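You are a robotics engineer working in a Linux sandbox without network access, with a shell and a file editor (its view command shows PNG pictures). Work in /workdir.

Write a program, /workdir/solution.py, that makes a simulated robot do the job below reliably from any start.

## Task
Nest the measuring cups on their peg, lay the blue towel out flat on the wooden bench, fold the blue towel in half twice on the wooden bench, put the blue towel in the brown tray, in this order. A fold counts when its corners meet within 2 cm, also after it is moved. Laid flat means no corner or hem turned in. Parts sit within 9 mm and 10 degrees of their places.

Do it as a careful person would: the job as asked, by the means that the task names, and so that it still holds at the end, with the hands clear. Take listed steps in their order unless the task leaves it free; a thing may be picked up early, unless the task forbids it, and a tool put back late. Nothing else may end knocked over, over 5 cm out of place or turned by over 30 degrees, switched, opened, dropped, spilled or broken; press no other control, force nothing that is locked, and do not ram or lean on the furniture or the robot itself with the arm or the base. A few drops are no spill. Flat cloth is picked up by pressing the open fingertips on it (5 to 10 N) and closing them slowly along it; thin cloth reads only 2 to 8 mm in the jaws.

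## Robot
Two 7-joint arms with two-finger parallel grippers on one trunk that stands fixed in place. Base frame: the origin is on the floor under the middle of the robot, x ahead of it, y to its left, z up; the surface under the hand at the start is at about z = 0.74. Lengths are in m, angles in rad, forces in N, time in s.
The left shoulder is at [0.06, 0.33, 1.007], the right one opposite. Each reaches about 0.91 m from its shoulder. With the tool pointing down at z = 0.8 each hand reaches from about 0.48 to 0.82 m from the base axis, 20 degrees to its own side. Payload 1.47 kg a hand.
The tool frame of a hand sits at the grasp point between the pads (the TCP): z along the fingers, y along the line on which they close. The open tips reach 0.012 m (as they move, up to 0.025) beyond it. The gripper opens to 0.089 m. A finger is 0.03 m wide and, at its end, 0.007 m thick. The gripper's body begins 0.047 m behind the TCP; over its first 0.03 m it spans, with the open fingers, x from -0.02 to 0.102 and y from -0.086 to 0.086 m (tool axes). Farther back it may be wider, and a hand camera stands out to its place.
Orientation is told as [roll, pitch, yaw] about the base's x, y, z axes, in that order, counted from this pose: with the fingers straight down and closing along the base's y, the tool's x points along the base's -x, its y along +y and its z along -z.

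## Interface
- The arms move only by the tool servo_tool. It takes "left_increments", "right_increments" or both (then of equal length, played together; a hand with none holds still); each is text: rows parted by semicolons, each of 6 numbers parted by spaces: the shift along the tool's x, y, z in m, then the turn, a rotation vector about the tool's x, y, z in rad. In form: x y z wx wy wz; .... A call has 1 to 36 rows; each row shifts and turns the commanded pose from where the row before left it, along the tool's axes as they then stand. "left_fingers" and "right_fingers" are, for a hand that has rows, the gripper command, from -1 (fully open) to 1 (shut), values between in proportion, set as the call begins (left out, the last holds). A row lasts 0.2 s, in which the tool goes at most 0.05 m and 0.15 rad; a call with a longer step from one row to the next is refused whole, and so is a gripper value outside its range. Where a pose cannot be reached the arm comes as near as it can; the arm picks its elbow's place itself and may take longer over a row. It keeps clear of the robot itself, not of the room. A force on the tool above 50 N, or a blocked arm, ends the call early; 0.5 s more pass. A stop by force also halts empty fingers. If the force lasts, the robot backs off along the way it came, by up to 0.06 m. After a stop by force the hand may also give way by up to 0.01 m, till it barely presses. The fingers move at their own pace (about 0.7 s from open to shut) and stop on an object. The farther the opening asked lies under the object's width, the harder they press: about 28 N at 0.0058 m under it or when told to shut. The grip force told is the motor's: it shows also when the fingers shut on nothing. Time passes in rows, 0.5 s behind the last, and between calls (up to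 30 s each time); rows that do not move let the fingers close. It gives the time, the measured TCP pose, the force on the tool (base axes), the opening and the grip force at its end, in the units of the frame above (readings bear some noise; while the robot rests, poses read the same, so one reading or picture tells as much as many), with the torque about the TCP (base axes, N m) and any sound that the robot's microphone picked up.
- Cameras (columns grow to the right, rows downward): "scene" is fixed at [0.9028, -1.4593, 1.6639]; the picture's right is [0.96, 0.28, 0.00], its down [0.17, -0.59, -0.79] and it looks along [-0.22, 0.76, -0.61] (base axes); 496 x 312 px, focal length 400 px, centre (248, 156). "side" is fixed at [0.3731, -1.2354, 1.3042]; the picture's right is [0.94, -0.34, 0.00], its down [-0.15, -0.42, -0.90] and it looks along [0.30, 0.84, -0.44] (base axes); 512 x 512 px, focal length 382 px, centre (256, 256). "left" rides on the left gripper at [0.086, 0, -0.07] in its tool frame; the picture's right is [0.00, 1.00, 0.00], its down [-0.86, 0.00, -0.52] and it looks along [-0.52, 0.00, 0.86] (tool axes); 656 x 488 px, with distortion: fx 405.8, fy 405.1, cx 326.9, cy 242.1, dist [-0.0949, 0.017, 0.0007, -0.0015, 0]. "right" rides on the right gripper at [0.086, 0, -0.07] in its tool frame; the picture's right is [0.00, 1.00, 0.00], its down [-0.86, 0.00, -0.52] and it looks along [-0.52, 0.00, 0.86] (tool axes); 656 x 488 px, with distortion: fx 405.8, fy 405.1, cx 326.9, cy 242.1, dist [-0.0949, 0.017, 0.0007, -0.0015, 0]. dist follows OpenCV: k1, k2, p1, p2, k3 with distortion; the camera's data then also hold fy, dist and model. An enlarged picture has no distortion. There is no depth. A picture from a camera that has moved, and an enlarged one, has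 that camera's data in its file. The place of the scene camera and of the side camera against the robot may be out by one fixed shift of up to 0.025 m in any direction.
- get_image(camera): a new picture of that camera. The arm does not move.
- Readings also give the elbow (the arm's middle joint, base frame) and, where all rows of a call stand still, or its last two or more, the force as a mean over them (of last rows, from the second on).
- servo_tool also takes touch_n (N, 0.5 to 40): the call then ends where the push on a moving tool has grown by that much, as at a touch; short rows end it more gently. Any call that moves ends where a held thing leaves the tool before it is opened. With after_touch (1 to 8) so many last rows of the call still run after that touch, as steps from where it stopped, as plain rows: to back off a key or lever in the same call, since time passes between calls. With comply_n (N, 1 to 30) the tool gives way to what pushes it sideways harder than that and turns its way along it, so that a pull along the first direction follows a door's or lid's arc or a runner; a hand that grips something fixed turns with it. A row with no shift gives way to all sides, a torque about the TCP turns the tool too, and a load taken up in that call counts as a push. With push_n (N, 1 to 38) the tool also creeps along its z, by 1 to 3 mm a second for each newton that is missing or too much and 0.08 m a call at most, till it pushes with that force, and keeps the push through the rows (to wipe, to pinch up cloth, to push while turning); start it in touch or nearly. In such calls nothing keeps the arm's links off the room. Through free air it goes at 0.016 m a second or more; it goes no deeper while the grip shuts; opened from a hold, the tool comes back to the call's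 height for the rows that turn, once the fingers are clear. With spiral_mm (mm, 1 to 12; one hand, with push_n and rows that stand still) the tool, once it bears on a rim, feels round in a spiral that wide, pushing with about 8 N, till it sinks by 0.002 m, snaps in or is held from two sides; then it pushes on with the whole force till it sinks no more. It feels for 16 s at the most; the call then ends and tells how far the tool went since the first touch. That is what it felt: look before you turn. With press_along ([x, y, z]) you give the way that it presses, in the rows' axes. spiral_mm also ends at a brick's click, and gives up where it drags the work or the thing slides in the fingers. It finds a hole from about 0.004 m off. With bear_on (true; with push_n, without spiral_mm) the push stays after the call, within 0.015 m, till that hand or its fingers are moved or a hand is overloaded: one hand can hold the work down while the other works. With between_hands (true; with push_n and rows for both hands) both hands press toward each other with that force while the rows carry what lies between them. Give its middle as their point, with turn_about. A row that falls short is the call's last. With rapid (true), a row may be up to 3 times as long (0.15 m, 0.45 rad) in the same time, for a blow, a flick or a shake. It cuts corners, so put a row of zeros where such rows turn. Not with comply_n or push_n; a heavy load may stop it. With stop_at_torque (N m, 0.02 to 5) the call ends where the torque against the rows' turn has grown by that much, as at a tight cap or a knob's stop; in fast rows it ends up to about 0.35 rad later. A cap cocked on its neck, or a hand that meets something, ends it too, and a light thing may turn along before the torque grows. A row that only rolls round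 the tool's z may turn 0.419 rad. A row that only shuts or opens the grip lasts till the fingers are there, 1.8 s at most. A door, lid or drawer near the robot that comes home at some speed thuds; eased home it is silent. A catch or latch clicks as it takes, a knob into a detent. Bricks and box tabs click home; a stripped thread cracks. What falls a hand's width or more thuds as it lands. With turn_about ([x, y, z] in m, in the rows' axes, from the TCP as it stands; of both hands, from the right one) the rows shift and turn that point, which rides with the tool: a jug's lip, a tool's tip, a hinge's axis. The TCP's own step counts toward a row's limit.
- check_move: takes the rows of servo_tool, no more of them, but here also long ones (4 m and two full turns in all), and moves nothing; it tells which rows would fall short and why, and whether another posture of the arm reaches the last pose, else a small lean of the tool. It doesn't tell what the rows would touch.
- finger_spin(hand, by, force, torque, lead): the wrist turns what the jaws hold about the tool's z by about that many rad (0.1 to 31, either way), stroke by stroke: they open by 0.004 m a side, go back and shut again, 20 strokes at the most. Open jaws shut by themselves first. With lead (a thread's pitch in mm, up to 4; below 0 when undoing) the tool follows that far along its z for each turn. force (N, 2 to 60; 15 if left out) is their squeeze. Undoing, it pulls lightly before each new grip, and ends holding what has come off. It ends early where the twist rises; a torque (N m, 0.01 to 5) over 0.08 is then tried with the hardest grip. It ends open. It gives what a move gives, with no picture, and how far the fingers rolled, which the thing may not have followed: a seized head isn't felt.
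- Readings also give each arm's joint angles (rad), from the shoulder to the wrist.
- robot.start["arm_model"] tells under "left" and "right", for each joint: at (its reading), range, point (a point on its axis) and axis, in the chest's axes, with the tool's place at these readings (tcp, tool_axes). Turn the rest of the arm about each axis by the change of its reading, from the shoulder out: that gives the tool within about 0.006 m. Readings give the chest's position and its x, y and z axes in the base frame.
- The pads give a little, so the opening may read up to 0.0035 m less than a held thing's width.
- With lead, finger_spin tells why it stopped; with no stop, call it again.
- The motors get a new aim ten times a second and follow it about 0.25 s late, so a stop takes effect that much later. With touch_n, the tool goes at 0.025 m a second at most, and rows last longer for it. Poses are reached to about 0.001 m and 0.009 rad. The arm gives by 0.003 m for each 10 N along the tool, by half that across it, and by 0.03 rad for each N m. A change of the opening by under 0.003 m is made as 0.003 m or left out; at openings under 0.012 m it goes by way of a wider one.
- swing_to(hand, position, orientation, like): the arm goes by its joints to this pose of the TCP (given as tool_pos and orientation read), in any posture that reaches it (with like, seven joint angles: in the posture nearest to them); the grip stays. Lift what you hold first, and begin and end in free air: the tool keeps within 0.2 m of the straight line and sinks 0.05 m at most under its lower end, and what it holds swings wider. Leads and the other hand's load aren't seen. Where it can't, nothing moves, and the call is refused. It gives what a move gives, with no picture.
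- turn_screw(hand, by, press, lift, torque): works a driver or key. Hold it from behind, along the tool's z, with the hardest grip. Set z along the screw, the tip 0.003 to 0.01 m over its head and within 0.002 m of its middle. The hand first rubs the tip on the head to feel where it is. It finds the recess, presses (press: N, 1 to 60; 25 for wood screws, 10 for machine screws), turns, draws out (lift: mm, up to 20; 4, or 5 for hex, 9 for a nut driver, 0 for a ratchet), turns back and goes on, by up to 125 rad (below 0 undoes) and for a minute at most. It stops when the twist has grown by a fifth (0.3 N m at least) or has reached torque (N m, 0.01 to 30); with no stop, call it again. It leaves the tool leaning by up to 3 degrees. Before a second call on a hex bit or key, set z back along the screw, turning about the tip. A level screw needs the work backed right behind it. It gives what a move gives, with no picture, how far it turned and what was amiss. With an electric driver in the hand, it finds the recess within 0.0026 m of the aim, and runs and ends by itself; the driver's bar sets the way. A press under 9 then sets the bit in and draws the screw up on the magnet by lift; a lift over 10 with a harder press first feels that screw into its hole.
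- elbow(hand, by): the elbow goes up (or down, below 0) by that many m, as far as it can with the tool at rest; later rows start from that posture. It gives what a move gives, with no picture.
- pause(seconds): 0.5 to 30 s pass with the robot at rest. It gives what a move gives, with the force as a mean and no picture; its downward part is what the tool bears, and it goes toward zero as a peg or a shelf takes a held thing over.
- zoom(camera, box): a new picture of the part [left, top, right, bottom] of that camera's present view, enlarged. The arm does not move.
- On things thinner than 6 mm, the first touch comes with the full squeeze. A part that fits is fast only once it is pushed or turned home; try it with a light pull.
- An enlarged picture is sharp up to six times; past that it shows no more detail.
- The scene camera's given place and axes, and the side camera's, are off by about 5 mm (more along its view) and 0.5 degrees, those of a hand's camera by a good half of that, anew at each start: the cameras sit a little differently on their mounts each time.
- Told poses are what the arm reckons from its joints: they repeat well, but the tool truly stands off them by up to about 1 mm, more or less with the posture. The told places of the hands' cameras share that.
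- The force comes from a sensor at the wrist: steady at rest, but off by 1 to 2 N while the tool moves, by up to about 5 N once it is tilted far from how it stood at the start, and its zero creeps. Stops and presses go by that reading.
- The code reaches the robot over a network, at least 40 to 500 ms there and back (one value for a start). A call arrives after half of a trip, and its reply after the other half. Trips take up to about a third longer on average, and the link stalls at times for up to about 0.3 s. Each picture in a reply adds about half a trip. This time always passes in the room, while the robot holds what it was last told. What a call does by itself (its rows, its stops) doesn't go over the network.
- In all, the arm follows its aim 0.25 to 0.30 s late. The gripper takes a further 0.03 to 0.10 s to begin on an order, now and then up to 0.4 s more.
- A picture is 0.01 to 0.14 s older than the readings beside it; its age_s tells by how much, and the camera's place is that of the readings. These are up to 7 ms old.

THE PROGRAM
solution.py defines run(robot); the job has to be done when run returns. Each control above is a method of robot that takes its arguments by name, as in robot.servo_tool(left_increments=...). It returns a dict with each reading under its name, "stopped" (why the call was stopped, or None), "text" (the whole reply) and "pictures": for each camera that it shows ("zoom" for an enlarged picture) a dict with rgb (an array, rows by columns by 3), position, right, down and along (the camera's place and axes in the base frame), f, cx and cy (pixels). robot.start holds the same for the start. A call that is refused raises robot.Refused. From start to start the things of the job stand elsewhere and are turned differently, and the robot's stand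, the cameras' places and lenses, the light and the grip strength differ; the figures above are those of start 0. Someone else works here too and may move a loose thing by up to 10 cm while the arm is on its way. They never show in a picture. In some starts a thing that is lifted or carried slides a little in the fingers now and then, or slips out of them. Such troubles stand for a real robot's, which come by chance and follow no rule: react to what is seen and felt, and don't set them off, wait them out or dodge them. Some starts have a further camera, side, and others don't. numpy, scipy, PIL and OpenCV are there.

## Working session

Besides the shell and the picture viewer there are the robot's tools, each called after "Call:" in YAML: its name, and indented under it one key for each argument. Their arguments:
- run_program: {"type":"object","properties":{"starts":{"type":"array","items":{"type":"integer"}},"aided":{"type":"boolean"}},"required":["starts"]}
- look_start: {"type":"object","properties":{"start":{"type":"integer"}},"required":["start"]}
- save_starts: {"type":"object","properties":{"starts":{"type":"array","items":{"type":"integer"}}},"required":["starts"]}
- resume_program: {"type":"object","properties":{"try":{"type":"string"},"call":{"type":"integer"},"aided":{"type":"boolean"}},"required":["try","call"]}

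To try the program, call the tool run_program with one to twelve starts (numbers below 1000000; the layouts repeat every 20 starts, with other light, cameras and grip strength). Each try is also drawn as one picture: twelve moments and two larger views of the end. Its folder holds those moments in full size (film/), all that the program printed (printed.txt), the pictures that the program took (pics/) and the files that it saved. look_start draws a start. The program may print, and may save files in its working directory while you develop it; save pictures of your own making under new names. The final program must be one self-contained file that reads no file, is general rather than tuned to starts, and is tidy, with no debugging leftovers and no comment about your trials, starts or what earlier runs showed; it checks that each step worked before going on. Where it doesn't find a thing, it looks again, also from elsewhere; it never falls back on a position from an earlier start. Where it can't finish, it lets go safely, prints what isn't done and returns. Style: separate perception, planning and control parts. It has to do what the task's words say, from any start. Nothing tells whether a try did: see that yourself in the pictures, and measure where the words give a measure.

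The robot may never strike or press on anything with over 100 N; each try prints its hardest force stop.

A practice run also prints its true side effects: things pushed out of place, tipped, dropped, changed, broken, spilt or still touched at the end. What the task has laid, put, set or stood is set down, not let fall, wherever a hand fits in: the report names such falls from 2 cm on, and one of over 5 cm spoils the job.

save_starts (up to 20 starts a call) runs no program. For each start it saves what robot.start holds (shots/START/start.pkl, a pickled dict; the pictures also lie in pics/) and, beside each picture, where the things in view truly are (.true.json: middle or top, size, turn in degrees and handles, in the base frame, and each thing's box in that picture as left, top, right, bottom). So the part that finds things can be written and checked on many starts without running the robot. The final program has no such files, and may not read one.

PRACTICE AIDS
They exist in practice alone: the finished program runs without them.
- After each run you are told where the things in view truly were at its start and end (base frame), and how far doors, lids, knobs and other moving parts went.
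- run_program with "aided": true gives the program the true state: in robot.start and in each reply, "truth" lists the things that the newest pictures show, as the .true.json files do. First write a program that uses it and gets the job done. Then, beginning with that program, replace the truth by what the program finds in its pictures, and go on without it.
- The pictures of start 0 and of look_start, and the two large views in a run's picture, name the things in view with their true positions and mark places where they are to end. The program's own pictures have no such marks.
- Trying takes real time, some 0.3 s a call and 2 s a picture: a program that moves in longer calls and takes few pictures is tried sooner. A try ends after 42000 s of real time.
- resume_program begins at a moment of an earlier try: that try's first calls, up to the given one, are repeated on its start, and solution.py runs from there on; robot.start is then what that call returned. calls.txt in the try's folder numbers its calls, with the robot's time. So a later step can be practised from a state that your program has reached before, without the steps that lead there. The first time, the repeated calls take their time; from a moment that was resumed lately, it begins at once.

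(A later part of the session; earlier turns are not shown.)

```bash
cd /workdir; for s in 132 135 127; do echo == $s; grep -E "^(LOOK|ACTION|  CURLS|  QUAD|  LIFT|  NO WAY|  not)" runs/054_start$s/log.txt | sed -e 's/held \[\] //' -e 's/\[(.*//' -e 's/\[\[.*//' -e 's/ | q1.*//' | cut -c1-190; done
```

```text
== 132
LOOK 1 call 95 t=171 area 0.303 open 0.3 [] 
ACTION blind 0.91 best 0.91 ['(0.48 -0.04) #1@36', '(0.49 -0.21) #0@51'] faces [-1, -1] lean [np.float64(0.0), np.float64(0.0)] took 0.1
LOOK 2 call 118 t=231 area 0.456 open 0.45 
ACTION edge 0.19 best 0.19 ['(0.47 -0.03) #1@41', '(0.51 -0.21) #3@62'] faces [1, 1] lean [np.float64(0.0), np.float64(0.0)] took 0.1
LOOK 3 call 139 t=283 area 0.529 open 0.52 
ACTION edge 0.06 best -0.44 ['(0.37 0.08) #1@55', '(0.45 -0.12) #3@145'] faces [1, 1] lean [np.float64(0.0), np.float64(0.0)] took 0.3
LOOK 4 call 153 t=318 area 0.513 open 0.51 
ACTION edge 0.07 best -0.03 ['(0.38 0.08) #1@57', '(0.43 -0.20) #3@82'] faces [1, 1] lean [np.float64(0.0), np.float64(0.0)] took 0.1
ACTION trail left
LOOK 5 call 174 t=367 area 0.271 open 0.26 [] 
ACTION blind 0.79 best 0.76 ['(0.58 -0.16) #3@116', '(0.40 -0.16) #3@68'] faces [-1, -1] lean [np.float64(0.0), np.float64(0.0)] took 1.4
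LOOK 6 call 197 t=420 area 0.300 open 0.29 [] 
ACTION blind 0.94 best 0.84 ['(0.59 0.00) #1@125', '(0.59 -0.14) #3@23'] faces [-1, -1] lean [np.float64(0.0), np.float64(0.0)] took 0.1
LOOK 7 call 219 t=473 area 0.463 open 0.45 
ACTION hem -0.71 best -0.71 ['(0.40 -0.11) #3@43', '(0.61 -0.23) #0@66'] faces [1, 1] lean [np.float64(0.0), np.float64(0.0)] took 0.1
LOOK 8 call 239 t=519 area 0.545 open 0.57 
ACTION edge -0.24 best -0.24 ['(0.28 0.04) #3@75', '(0.53 0.02) #2@44'] faces [-1, -1] lean [np.float64(0.0), np.float64(0.0)] took 0.0
LOOK 9 call 260 t=573 area 0.598 open 0.59 
ACTION hem -0.95 best -0.95 ['(0.38 -0.16) #1@46', '(0.60 -0.24) #2@48'] faces [1, 1] lean [np.float64(0.0), np.float64(0.0)] took 0.1
LOOK 10 call 280 t=620 area 0.745 open 0.77 
ACTION smooth far [array([148.,  19.]), array([156.,  22.])]
LOOK 11 call 289 t=645 area 1.016 open 1.0 
  QUAD sides [0.459 0.339 0.457 0.333] gaps [ 4.  5.  5. 15.] len [458 460 459 459 457 457 453 457 458 460] wid [335 333 333 335 335 335 337 338 339 336]
ACTION smooth near [array([-6., -3.]), array([-4.,  1.])]
LOOK 12 call 299 t=666 area 1.017 open 1.0 
  QUAD sides [0.46  0.336 0.458 0.336] gaps [ 4.  4.  5. 15.] len [460 459 458 460 460 456 454 457 460 460] wid [335 335 335 335 335 337 336 336 338 334]
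ACTION hem -0.75 best -0.96 ['(0.62 0.15) #0@57', '(0.66 -0.14) #3@41'] faces [-1, -1] lean [np.float64(0.0), np.float64(0.0)] took 0.3
LOOK 13 call 318 t=711 area 0.738 open 0.77 
ACTION smooth far [array([158.,  -6.]), array([156.,  -3.])]
LOOK 14 call 326 t=733 area 1.022 open 1.0 
  QUAD sides [0.46  0.339 0.459 0.334] gaps [ 3.  6. 12.  4.] len [459 461 459 460 460 461 458 458 458 462] wid [332 336 335 336 336 338 338 338 338 338]
ACTION smooth near [array([-4., -2.]), array([-6.,  2.])]
LOOK 15 call 334 t=752 area 1.027 open 1.0 
  QUAD sides [0.46  0.337 0.46  0.339] gaps [4. 6. 8. 2.] len [461 459 459 463 461 461 459 459 461 461] wid [338 340 338 338 338 338 338 336 336 336]
  CURLS [5, 16, 4, 1] call 340 
ACTION edge -0.23 best -0.96 ['(0.27 0.07) #0@45', '(0.52 0.06) #1@186'] faces [-1, -1] lean [np.float64(0.0), np.float64(0.0)] took 1.1
LOOK 16 call 363 t=820 area 0.641 open 0.63 
ACTION hem -0.86 best -0.86 ['(0.64 -0.00) #0@52', '(0.40 -0.00) #3@42'] faces [1, 1] lean [np.float64(0.0), np.float64(0.0)] took 0.1
LOOK 17 call 383 t=868 area 0.753 open 0.77 
ACTION smooth far [array([151.,  -4.]), array([143.,  -3.])]
LOOK 18 call 391 t=890 area 1.019 open 1.0 
  QUAD sides [0.46  0.338 0.46  0.334] gaps [ 3.  8. 11.  2.] len [456 460 458 460 460 460 458 458 460 462] wid [334 336 334 334 336 335 336 336 336 338]
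ACTION smooth near [array([-3., -1.]), array([-7.,  1.])]
LOOK 19 call 401 t=912 area 1.021 open 1.0 
  QUAD sides [0.46  0.336 0.459 0.338] gaps [3. 7. 7. 2.] len [456 460 460 458 460 462 458 458 458 461] wid [336 338 338 336 336 338 338 336 336 334]
  CURLS [10, 16, 6, 0] call 407 
ACTION hem -0.86 best -0.96 ['(0.65 0.09) #1@49', '(0.64 -0.21) #2@50'] faces [-1, -1] lean [np.float64(0.0), np.float64(0.0)] took 0.1
LOOK 20 call 428 t=973 area 0.750 open 0.77 
ACTION smooth far [array([147.,   5.]), array([151.,   9.])]
LOOK 21 call 436 t=996 area 1.021 open 1.0 
  QUAD sides [0.458 0.341 0.461 0.334] gaps [ 7.  5.  7. 17.] len [457 459 459 457 459 460 459 460 459 461] wid [335 334 336 339 336 338 338 340 339 337]
ACTION smooth near [array([-8., -3.]), array([-2.,  2.])]
LOOK 22 call 446 t=1017 area 1.023 open 1.0 
  QUAD sides [0.458 0.336 0.461 0.34 ] gaps [ 7.  3.  7. 18.] len [458 459 460 459 457 460 459 459 459 461] wid [337 339 339 339 339 339 337 339 337 335]
ACTION edge -0.24 best -0.93 ['(0.51 0.09) #0@183', '(0.26 0.07) #1@45'] faces [1, 1] lean [np.float64(0.0), np.float64(0.0)] took 0.2
LOOK 23 call 467 t=1065 area 0.743 open 0.73 
ACTION hem -0.95 best -0.95 ['(0.33 -0.15) #1@53', '(0.55 -0.24) #2@47'] faces [1, 1] lean [np.float64(0.0), np.float64(0.0)] took 0.1
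LOOK 24 call 487 t=1114 area 0.363 open 0.36 [] 
ACTION blind 0.53 best 0.53 ['(0.30 0.07) #1@18', '(0.54 0.02) #2@78'] faces [1, 1] lean [np.float64(0.0), np.float64(0.0)] took 0.1
== 135
LOOK 1 call 92 t=140 area 0.280 open 0.28 [] 
ACTION blind 0.86 best 0.71 ['(0.48 0.15) #1@54', '(0.51 -0.03) #0@52'] faces [-1, -1] lean [np.float64(0.0), np.float64(0.0)] took 0.3
LOOK 2 call 113 t=188 area 0.489 open 0.49 
ACTION hem -0.96 best -0.96 ['(0.42 -0.10) #3@46', '(0.62 -0.17) #0@58'] faces [1, 1] lean [np.float64(0.0), np.float64(0.0)] took 0.1
LOOK 3 call 133 t=227 area 0.493 open 0.62 
ACTION hem -0.35 best -0.95 ['(0.49 0.01) #2@53', '(0.43 -0.19) #1@29'] faces [-1, -1] lean [np.float64(0.0), np.float64(0.0)] took 0.2
LOOK 4 call 148 t=259 area 0.482 open 0.61 
ACTION edge -0.17 best -0.17 ['(0.24 -0.11) #0@118', '(0.45 -0.17) #1@12'] faces [1, 1] lean [np.float64(0.0), np.float64(0.0)] took 0.1
LOOK 5 call 169 t=301 area 0.496 open 0.49 
ACTION edge -0.11 best -0.21 ['(0.51 0.09) #3@84', '(0.44 -0.15) #2@49'] faces [-1, -1] lean [np.float64(0.0), np.float64(0.0)] took 0.1
LOOK 6 call 192 t=345 area 0.658 open 0.65 
ACTION hem -0.84 best -0.84 ['(0.40 -0.11) #1@47', '(0.63 -0.14) #2@59'] faces [1, 1] lean [np.float64(0.0), np.float64(0.0)] took 0.1
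LOOK 7 call 211 t=384 area 0.682 open 0.71 
ACTION smooth far [array([161.,  10.]), array([153., -11.])]
LOOK 8 call 219 t=404 area 0.950 open 0.94 
  QUAD sides [0.458 0.313 0.458 0.326] gaps [ 2.  7.  5. 47.] len [458 458 458 457 459 457 460 461 460 419] wid [298 319 323 323 319 320 319 315 315 313]
ACTION hem -0.32 best -0.92 ['(0.28 0.04) #1@36', '(0.33 -0.22) #2@44'] faces [1, 1] lean [np.float64(0.0), np.float64(0.0)] took 0.2
LOOK 9 call 238 t=447 area 0.782 open 0.8 
ACTION smooth far [array([137.,   0.]), array([131.,   1.])]
LOOK 10 call 246 t=466 area 1.016 open 1.0 
  QUAD sides [0.457 0.339 0.46  0.334] gaps [ 1.  4.  6. 23.] len [460 458 458 458 460 458 458 460 460 456] wid [330 334 334 336 334 338 338 338 338 336]
ACTION smooth near [array([-4., -2.]), array([-6.,  2.])]
LOOK 11 call 256 t=485 area 1.015 open 1.0 
  QUAD sides [0.458 0.337 0.458 0.336] gaps [ 3.  5.  4. 21.] len [460 458 458 458 458 460 458 458 462 457] wid [333 336 334 336 336 338 336 336 336 334]
ACTION edge -0.25 best -0.95 ['(0.26 0.13) #1@41', '(0.52 0.13) #0@193'] faces [-1, -1] lean [np.float64(0.0), np.float64(0.0)] took 0.4
LOOK 12 call 277 t=532 area 0.632 open 0.61 
ACTION hem -0.93 best -0.93 ['(0.62 0.07) #1@51', '(0.38 0.06) #2@45'] faces [1, 1] lean [np.float64(0.0), np.float64(0.0)] took 0.1
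LOOK 13 call 296 t=569 area 0.778 open 0.8 
ACTION smooth far [array([139.,   1.]), array([134.,  -1.])]
LOOK 14 call 304 t=589 area 1.016 open 1.0 
  QUAD sides [0.458 0.336 0.458 0.335] gaps [ 1.  5.  4. 17.] len [458 456 458 458 458 458 458 458 460 460] wid [336 336 336 334 334 336 334 336 336 336]
ACTION smooth near [array([-3., -0.]), array([-7.,  0.])]
LOOK 15 call 314 t=606 area 1.015 open 1.0 
  QUAD sides [0.453 0.336 0.461 0.336] gaps [ 1.  3.  4. 19.] len [460 457 456 456 456 458 456 458 460 460] wid [336 335 336 338 336 338 336 336 336 334]
ACTION hem -0.74 best -0.95 ['(0.64 0.16) #0@72', '(0.64 -0.13) #3@46'] faces [-1, -1] lean [np.float64(0.0), np.float64(0.0)] took 0.3
LOOK 16 call 333 t=643 area 0.660 open 0.69 
ACTION smooth far [array([192.,   4.]), array([192.,   7.])]
LOOK 17 call 341 t=663 area 1.022 open 1.0 
  QUAD sides [0.46  0.342 0.459 0.332] gaps [ 4.  5. 12.  3.] len [460 459 460 460 458 460 458 458 458 459] wid [330 336 334 334 336 338 340 339 339 340]
ACTION smooth near [array([-5., -3.]), array([-5.,  3.])]
LOOK 18 call 350 t=681 area 1.020 open 1.0 
  QUAD sides [0.458 0.336 0.459 0.338] gaps [4. 4. 7. 5.] len [458 458 458 458 458 459 458 460 458 459] wid [336 338 336 338 339 338 336 336 334 336]
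  CURLS [8, 19, 1, 2] call 356 
ACTION edge -0.23 best -0.95 ['(0.51 0.14) #1@194', '(0.26 0.13) #0@43'] faces [1, 1] lean [np.float64(0.0), np.float64(0.0)] took 1.0
LOOK 19 call 377 t=734 area 0.690 open 0.68 
ACTION hem -0.91 best -0.91 ['(0.32 -0.09) #0@49', '(0.55 -0.15) #3@45'] faces [1, 1] lean [np.float64(0.0), np.float64(0.0)] took 0.1
LOOK 20 call 398 t=775 area 0.702 open 0.74 
ACTION smooth far [array([158.,  15.]), array([140.,  -3.])]
LOOK 21 call 406 t=793 area 1.017 open 1.0 
  QUAD sides [0.458 0.336 0.459 0.337] gaps [17.  2.  8.  3.] len [456 458 458 458 458 458 458 460 458 459] wid [336 340 336 336 336 336 338 336 336 334]
ACTION smooth near [array([-4., -0.]), array([-6., -0.])]
LOOK 22 call 414 t=809 area 1.016 open 1.0 
  QUAD sides [0.457 0.336 0.459 0.337] gaps [17.  1.  8.  4.] len [458 458 456 456 458 458 456 459 460 460] wid [336 339 335 336 334 336 336 336 336 334]
  CURLS [7, 20, 15, 0] call 420 
ACTION hem -0.75 best -0.93 ['(0.63 0.18) #1@42', '(0.64 -0.12) #2@66'] faces [-1, -1] lean [np.float64(0.0), np.float64(0.0)] took 0.3
LOOK 23 call 441 t=864 area 0.708 open 0.75 
ACTION smooth far [array([169.,  -0.]), array([173.,   4.])]
LOOK 24 call 449 t=883 area 1.019 open 1.0 
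  QUAD sides [0.459 0.338 0.46  0.333] gaps [ 2. 12.  4.  4.] len [460 458 460 460 458 460 458 460 460 460] wid [334 332 334 336 334 336 336 337 338 338]
ACTION smooth near [array([-5., -1.]), array([-5.,  1.])]
LOOK 25 call 458 t=900 area 1.020 open 1.0 
  QUAD sides [0.459 0.334 0.459 0.337] gaps [3. 6. 4. 4.] len [460 458 460 460 458 460 458 460 458 460] wid [338 336 334 336 334 336 334 336 336 336]
  CURLS [16, 7, 1, 1] call 464 
ACTION fold1
LOOK 26 call 492 t=960 area 0.514 open 0.51  
  QUAD sides [0.227 0.346 0.231 0.334] gaps [2. 8. 7. 4.] len [226 228 228 228 230 228 230 230 232 230] wid [337 336 336 336 337 340 342 346 346 340]
LOOK 27 call 494 t=962 area 0.516 open 0.51 
ACTION edge -0.19 best -0.19 ['(0.47 -0.11) #3@203', '(0.28 -0.12) #2@39'] faces [-1, -1] lean [np.float64(0.0), np.float64(0.0)] took 0.1
LOOK 28 call 518 t=1012 area 0.465 open 0.46 
ACTION hem -0.38 best -0.88 ['(0.63 -0.07) #2@54', '(0.38 -0.07) #1@41'] faces [-1, -1] lean [np.float64(0.0), np.float64(0.0)] took 0.1
LOOK 29 call 538 t=1050 area 0.691 open 0.73 
ACTION smooth far [array([179.,  15.]), array([172.,  13.])]
LOOK 30 call 546 t=1069 area 1.022 open 1.0 
  QUAD sides [0.459 0.341 0.46  0.333] gaps [6. 6. 7. 2.] len [461 459 459 461 457 458 459 459 459 459] wid [333 335 335 335 337 338 339 339 341 339]
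ACTION smooth near [array([-4., -3.]), array([-6.,  2.])]
LOOK 31 call 556 t=1087 area 1.020 open 1.0 
  QUAD sides [0.459 0.337 0.46  0.335] gaps [8. 6. 7. 3.] len [461 461 459 459 459 459 459 459 461 459] wid [335 337 334 335 337 339 337 337 337 335]
  CURLS [7, 9, 18, 0] call 562 
ACTION hem -0.82 best -0.92 ['(0.64 0.18) #3@40', '(0.66 -0.11) #0@55'] faces [-1, -1] lean [np.float64(0.0), np.float64(0.0)] took 0.2
LOOK 32 call 583 t=1141 area 0.739 open 0.78 
ACTION smooth far [array([155.,  -5.]), array([159.,   0.])]
== 127
LOOK 1 call 108 t=220 area 0.253 open 0.24 [] 
ACTION blind 1.18 best 1.12 ['(0.45 0.02) #1@11', '(0.46 -0.13) #0@47'] faces [-1, -1] lean [np.float64(0.0), np.float64(0.0)] took 0.4
LOOK 2 call 131 t=284 area 0.467 open 0.46 
ACTION edge 0.13 best 0.13 ['(0.47 -0.01) #1@60', '(0.46 -0.19) #3@48'] faces [1, 1] lean [np.float64(0.0), np.float64(0.0)] took 0.2
LOOK 3 call 152 t=342 area 0.471 open 0.47 
ACTION hem -0.45 best -0.95 ['(0.50 -0.21) #0@48', '(0.30 -0.20) #3@27'] faces [-1, -1] lean [np.float64(0.0), np.float64(0.0)] took 0.4
LOOK 4 call 168 t=383 area 0.472 open 0.47 
ACTION hem -0.29 best -0.79 ['(0.30 -0.18) #3@31', '(0.51 -0.22) #0@45'] faces [1, 1] lean [np.float64(0.0), np.float64(0.0)] took 0.1
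ACTION trail right
LOOK 5 call 189 t=435 area 0.300 open 0.3 [] 
ACTION blind 0.74 best 0.69 ['(0.38 -0.05) #2@49', '(0.64 -0.14) #3@74'] faces [-1, -1] lean [np.float64(0.0), np.float64(0.0)] took 0.5
LOOK 6 call 210 t=491 area 0.396 open 0.4 
ACTION edge 0.08 best 0.07 ['(0.46 -0.10) #1@26', '(0.60 -0.24) #3@112'] faces [1, 1] lean [np.float64(0.0), np.float64(0.0)] took 0.2
LOOK 7 call 231 t=547 area 0.400 open 0.39 
ACTION hem -0.46 best -0.96 ['(0.36 -0.02) #1@19', '(0.57 -0.03) #2@48'] faces [-1, -1] lean [np.float64(0.0), np.float64(0.0)] took 0.1
LOOK 8 call 251 t=596 area 0.699 open 0.73 
ACTION smooth far [array([160.,  11.]), array([162.,  15.])]
LOOK 9 call 260 t=620 area 1.004 open 0.99 
  QUAD sides [0.456 0.33  0.461 0.332] gaps [ 2. 11.  3.  3.] len [459 458 458 458 458 460 460 460 462 461] wid [333 331 331 331 331 329 329 329 331 332]
ACTION smooth near [array([-7.,  2.]), array([-3., -3.])]
LOOK 10 call 270 t=642 area 1.011 open 1.0 
  QUAD sides [0.456 0.336 0.461 0.33 ] gaps [1. 5. 3. 3.] len [458 460 456 458 456 458 459 460 460 460] wid [333 332 331 333 331 333 333 335 335 335]
  CURLS [19, 1, 0, 6] call 278 
ACTION hem -0.87 best -0.97 ['(0.64 0.12) #0@48', '(0.67 -0.17) #3@44'] faces [-1, -1] lean [np.float64(0.0), np.float64(0.0)] took 0.1
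LOOK 11 call 298 t=708 area 0.789 open 0.81 
ACTION smooth far [array([135.,  -8.]), array([131.,  -6.])]
LOOK 12 call 306 t=731 area 1.020 open 1.0 
  QUAD sides [0.461 0.34  0.458 0.332] gaps [5. 7. 5. 3.] len [461 461 461 461 459 459 460 457 460 461] wid [335 333 333 335 337 336 339 337 339 339]
ACTION smooth near [array([-3., -2.]), array([-7.,  2.])]
LOOK 13 call 316 t=754 area 1.023 open 1.0 
  QUAD sides [0.46  0.336 0.459 0.337] gaps [5. 5. 4. 3.] len [461 461 461 459 457 459 459 459 459 461] wid [339 337 337 337 337 337 337 337 335 337]
  CURLS [4, 1, 4, 1] call 322 
ACTION fold1
LOOK 14 call 352 t=838 area 0.517 open 0.51  
  QUAD sides [0.23  0.343 0.23  0.338] gaps [3. 6. 3. 1.] len [230 230 230 228 230 231 228 230 230 232] wid [338 338 340 340 340 340 340 342 344 344]
ACTION fold2
LOOK 15 call 389 t=920 area 0.259 open 0.25  
  QUAD sides [0.172 0.235 0.173 0.221] gaps [3. 4. 7. 4.] len [169 171 171 172 173 173 173 174 171 171] wid [227 223 225 223 227 230 232 233 231 231]
ACTION carry [ 0.531 -0.094] [0.996 0.09 ]
LOOK 16 call 410 t=968 area 0.279 open 0.27  
  QUAD sides [0.245 0.185 0.231 0.174] gaps [ 4. 16.  9.  5.] len [234 233 242 242 238 236 234 230 232 233] wid [176 176 176 178 180 179 182 182 182 184]
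LOOK 17 call 412 t=972 area 0.281 open 0.27 
ACTION none took 4.6
ACTION trail right
LOOK 18 call 430 t=1018 area 0.260 open 0.25 [] 
ACTION blind 1.03 best 0.76 ['(0.57 -0.05) #1@35', '(0.64 -0.18) #0@17'] faces [1, 1] lean [np.float64(0.0), np.float64(0.0)] took 1.6
LOOK 19 call 451 t=1076 area 0.390 open 0.39 
ACTION edge -0.03 best -0.03 ['(0.35 0.03) #1@26', '(0.54 -0.12) #3@21'] faces [-1, -1] lean [np.float64(0.0), np.float64(0.0)] took 0.1
LOOK 20 call 465 t=1110 area 0.428 open 0.43 
ACTION hem -0.32 best -0.82 ['(0.52 -0.08) #3@45', '(0.35 -0.27) #0@61'] faces [-1, -1] lean [np.float64(0.0), np.float64(0.0)] took 0.1
```

```bash
cd /workdir && ls && grep -n "tray_around" -r src/ && sed -n 1,200p src/37_towel.py
```

```text
__pycache__
cupsum.sh
dev
fl.sh
maps.py
mk.sh
mkfinal.sh
mkt.sh
pics
runs
shots
shots.py
show.py
solution.py
src
src_bak_015
src_bak_029
src_bak_030
src_bak_032
src_bak_034
src_bak_035
src_bak_038
src_bak_039
src_bak_040
src_bak_042
src_bak_044
src_bak_046
src_bak_047
src_bak_053
src_bak_cups
src_pre_tidy
start0
sum.sh
tmp
tools_sheet.py
src/70_toweljob.py:419:        if quad.is_quarter(slack + 0.004, turned=True) and meet([stacked - 1], 0.018) and towel.tray_around() > 0.8:
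src/37_towel.py:149:    def tray_around(self):


# ----------------------------------------------------------------------------
# Perception: the towel
# ----------------------------------------------------------------------------
TOWEL_LENGTH, TOWEL_WIDTH, CLOTH_Z = 0.45, 0.336, BENCH_Z + 0.002
BLUE, PALE, BARE = range(3)
CLOTH_SHADES = {BLUE: ("blue",), PALE: ("white", "grey")}
ANY_CLOTH = CLOTH_SHADES[BLUE] + CLOTH_SHADES[PALE]
# The stripes run along the short edges; these are the bands on both sides of each of the two hems.
HEM_BANDS = {"blue": [(-0.015, 0.0, BARE), (0.0, 0.019, BLUE), (0.019, 0.041, PALE), (0.041, 0.063, PALE)],
             "white": [(-0.015, 0.0, BARE), (0.0, 0.021, PALE), (0.021, 0.0435, BLUE), (0.0435, 0.064, PALE)]}
SURE = 0.72  # the score from which a corner counts as recognised


class Corner:
    """A corner of the towel, with the ways along its long edge and along its hem, and how well it shows.

    Its place is where the two edges would meet; gap tells how much of the tip is curled or turned in.
    """

    def __init__(self, place, inward, along, hem=None, score=0.0, gap=0.0):
        self.place, self.inward, self.along, self.hem, self.score, self.gap = place, inward, along, hem, score, gap

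    def at(self, inward, along):
        return self.place + inward * self.inward + along * self.along


@lru_cache(maxsize=None)
def corner_patches(hem):
    """The patches of one colour along both edges of a corner, short of its tip, as (points, colour)."""
    def patch(inward, along):
        return np.dstack(np.meshgrid(np.linspace(*inward, 4), np.linspace(*along, 4))).reshape(-1, 2)

    patches = [(patch((near + 0.003, far - 0.003), along), colour) for near, far, colour in HEM_BANDS[hem]
               for along in ((0.04, 0.06), (0.07, 0.095))]
    patches += [(patch((0.047, 0.06), (0.002, 0.016)), PALE), (patch((0.035, 0.06), (-0.012, -0.002)), BARE),
                (patch((-0.012, 0.025), (-0.015, -0.006)), BARE)]
    return np.array([points for points, _ in patches]), np.array([colour for _, colour in patches])


class TowelMap:
    """The towel seen from above: the colours of the bench's cells and the towel's outline among them."""

    def __init__(self, views, scene):
        self.grid, self.views = Grid(0.002, (0.16, -0.76), (1.04, 0.5)), views
        blue, pale, count = self.grid.likeness(views, CLOTH_Z, *CLOTH_SHADES.values())
        self.seen, possible = count > 0, scene.may_be_cloth(self.grid.xy)
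        blue, pale = blue * possible, pale * possible
        self.colours = np.dstack([blue, pale, np.clip(self.seen - blue - pale, 0, 1)]).astype(np.float32)
        cloth = cv2.morphologyEx((blue + pale > 0.5).astype(np.uint8), cv2.MORPH_OPEN, np.ones((3, 3), np.uint8))
        _, labels = cv2.connectedComponents(cloth)
        stripes = np.bincount(labels.ravel(), ((blue > 0.6) & (cloth > 0)).ravel())
        self.found = stripes.max() * self.grid.step ** 2 > 0.0008
        self.mask = np.zeros_like(cloth)
        if self.found:
            contour = max(cv2.findContours((labels == stripes.argmax()).astype(np.uint8), cv2.RETR_EXTERNAL,
                                           cv2.CHAIN_APPROX_NONE)[0], key=len)
            cv2.fillPoly(self.mask, [contour], 1)
            self.outline = self.grid.points(contour[:, 0])
            self.points = self.grid.xy[self.mask > 0]
            self.middle = self.points.mean(0)
            self.share = len(self.points) * self.grid.step ** 2 / (TOWEL_LENGTH * TOWEL_WIDTH)
            self.is_spread = self.share > 0.85

    def colours_at(self, points):
        cells = self.grid.cells(points)
        return sample(self.colours, cells.reshape(len(cells), -1, 2)).reshape(cells.shape[:-1] + (3,))

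    def gap_to(self, point):
        return float(np.linalg.norm(self.outline - point, axis=1).min())

    def covers(self, points):
        """For each point, from 0 to 1, whether it lies on the towel."""
        return sample(self.mask.astype(np.float32), self.grid.cells(points)[None])[0]

    def chord(self, start, end):
        """The length of the cloth on the line through two points."""
        beyond = 0.04 * unit(end - start)
        points = np.linspace(start - beyond, end + beyond, 500)
        return float(self.covers(points).sum() * np.linalg.norm(points[1] - points[0]))

    def chords(self, first, last):
        """The chords on ten lines that lie evenly between two others, each given by two points."""
        return [self.chord(*ends) for ends in np.linspace(first, last, 12)[1:-1]]

    @cached_property
    def tips(self):
        """The points at which the outline juts out, the sharpest first, each with the way into the cloth."""
        radius, tips = 0.025, []
        near = [self.points[np.linalg.norm(self.points - point, axis=1) < radius] for point in self.outline[::2]]
        shares = np.array([len(points) for points in near]) * self.grid.step ** 2 / (np.pi * radius ** 2)
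        for k in np.argsort(shares):
            point = self.outline[2 * k]
            if shares[k] < 0.46 and all(np.linalg.norm(point - other) > radius for other, _ in tips):
                tips.append((point, unit(near[k].mean(0) - point)))
        return tips

    def match_corner(self, guess, hem, reach, twist):
        """The corner with this hem that shows best within reach and twist of a guess."""
        patches, colours = corner_patches(hem)
        shifts = np.dstack(np.meshgrid(*[np.linspace(-reach, reach, 7)] * 2)).reshape(-1, 2)
        frames = np.array([[guess.inward, guess.along] @ turn(-angle * UP)[:2, :2]
                           for angle in np.linspace(-twist, twist, 11)])
        points = guess.place + shifts[:, None, None, None] + (patches @ frames[:, None])
        shown = self.colours_at(points.reshape((-1,) + points.shape[2:])).mean(2)[:, np.arange(len(colours)), colours]
        best = (shown.mean(1) + 0.3 * shown.min(1)).argmax()
        place = guess.place + shifts[best // len(frames)]
        return Corner(place, *frames[best % len(frames)], hem, float(shown[best].min()), self.gap_to(place))

    @cached_property
    def corners(self):
        """The corners that are recognised at the tips of the outline, the best first."""
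        found, corners = [], []
        for point, way in self.tips:
            edges = unit(way + normal(way)), unit(way - normal(way))
            for order, hem in product((1, -1), HEM_BANDS):
                corner = Corner(point - 0.006 * way, *edges[::order])
                for reach, twist in ((0.024, 0.55), (0.008, 0.12), (0.003, 0.04)):
                    corner = self.match_corner(corner, hem, reach, twist)
                found.append(corner)
        for corner in sorted(found, key=lambda corner: 8 * corner.gap - corner.score):
            sure = corner.score > (SURE if corner.gap < 0.018 else 0.93) and corner.gap < 0.026
            if sure and all(np.linalg.norm(corner.place - other.place) > 0.035 for other in corners):
                corners.append(corner)
        return corners

    def traces(self, point):
        """The outline from near a point on, in both senses, each with 1 if the cloth lies to its left, else -1."""
        run = np.roll(self.outline, -np.linalg.norm(self.outline - point, axis=1).argmin(), 0)
        sense = np.sign(cv2.contourArea(run.astype(np.float32), oriented=True))
        return (run, sense), (run[::-1], -sense)

    @cached_property
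    def quad(self):
        return Quad(self)

    def hidden(self):
        """The points of the outline beyond which the views show nothing."""
        beside = cv2.dilate((~self.seen).astype(np.uint8), np.ones((9, 9), np.uint8))
        return self.grid.xy[(beside > 0) & (self.mask > 0)]

    def near_hem(self):
        """The shades of the flat towel's near hem."""
        corners = self.quad.corners
        colours = self.colours_at(np.linspace(*(0.98 * corners[[1, 2]] + 0.02 * corners[[0, 3]]), 30)).mean(0)
        return CLOTH_SHADES[BLUE if colours[BLUE] > colours[PALE] else PALE]

    def tray_around(self):
        """The share of the outline beyond which the tray shows."""
        brown, _ = self.grid.likeness(self.views, CLOTH_Z, ("brown",))
        inner, outer = (cv2.dilate(self.mask, np.ones((size, size), np.uint8)) for size in (5, 9))
        return float((brown[outer > inner] > 0.5).mean())


class Quad:
    """The four straight edges that fit the towel's outline.

    The corners are the far left, near left, near right and far right one; the sides left, near, right and far.
    """

    def __init__(self, towel):
        middle, size, angle = cv2.minAreaRect(towel.outline.astype(np.float32))
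        turns = int(np.round(angle / 90))
        frame = Rectangle(middle, np.radians(angle - 90 * turns), np.roll(size, turns))
        local, lines = frame.local(towel.outline), []
        for axis, sign in ((0, 1), (1, 1), (0, -1), (1, -1)):
            edge = (np.abs(local[:, 1 - axis]) < 0.42 * frame.size[1 - axis]) & (sign * local[:, axis] > 0)
            points = towel.outline[edge] if edge.sum() > 5 else towel.outline
            line = cv2.fitLine(points.astype(np.float32), cv2.DIST_L1, 0, 1e-4, 1e-3).ravel()
            out = normal(line[:2]) * np.sign(sign * normal(line[:2]) @ frame.axes[axis])
            lines.append(np.r_[out, out @ line[2:] + towel.grid.step / 2])
        pairs = np.stack([lines, np.roll(lines, -1, 0)], 1)
        self.corners = np.array([np.linalg.lstsq(pair[:, :2], pair[:, 2], rcond=None)[0] for pair in pairs])
        self.sides = np.linalg.norm(self.corners - np.roll(self.corners, -1, 0), axis=1)
        self.middles = (self.corners + np.roll(self.corners, -1, 0)) / 2
        self.gaps = np.array([towel.gap_to(corner) for corner in self.corners])
        self.lengths = towel.chords(self.corners[[0, 1]], self.corners[[3, 2]])
        self.widths = towel.chords(self.corners[[0, 3]], self.corners[[1, 2]])

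    def matches(self, length, width, under, over, gap):
        """Whether it is a full rectangle of this length (outward from the robot) and width, with no corner missing."""
        errors = np.r_[np.subtract(self.lengths, length), np.subtract(self.widths, width)]
        return -under < errors.min() and errors.max() < over and self.gaps.max() < gap

    def is_flat(self, slack=0.0):
        return self.matches(TOWEL_LENGTH, TOWEL_WIDTH, 0.011 + 2 * slack, 0.035, 0.015 + slack)

    def is_half(self, slack=0.0):
        return self.matches(TOWEL_LENGTH / 2, TOWEL_WIDTH, 0.01 + slack, 0.016 + slack, 0.02 + slack)

    def is_quarter(self, slack=0.0, turned=False):
        sides = (TOWEL_WIDTH / 2, TOWEL_LENGTH / 2)[::-1 if turned else 1]
        return self.matches(*sides, 0.01 + slack, 0.017 + slack, 0.02 + slack)

    def shortfall(self, k, views, shades):
        """By how much, up to 0.03 m, cloth of these shades stays short of a corner in the views."""
        corner = self.corners[k]
        grid, edges = Grid(0.001, corner - 0.04, corner + 0.04), self.corners[[k - 1, (k + 1) % 4]] - corner
        inside = np.all((grid.xy - corner) @ edges.T > -0.004 * np.linalg.norm(edges, axis=1), axis=-1)
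```

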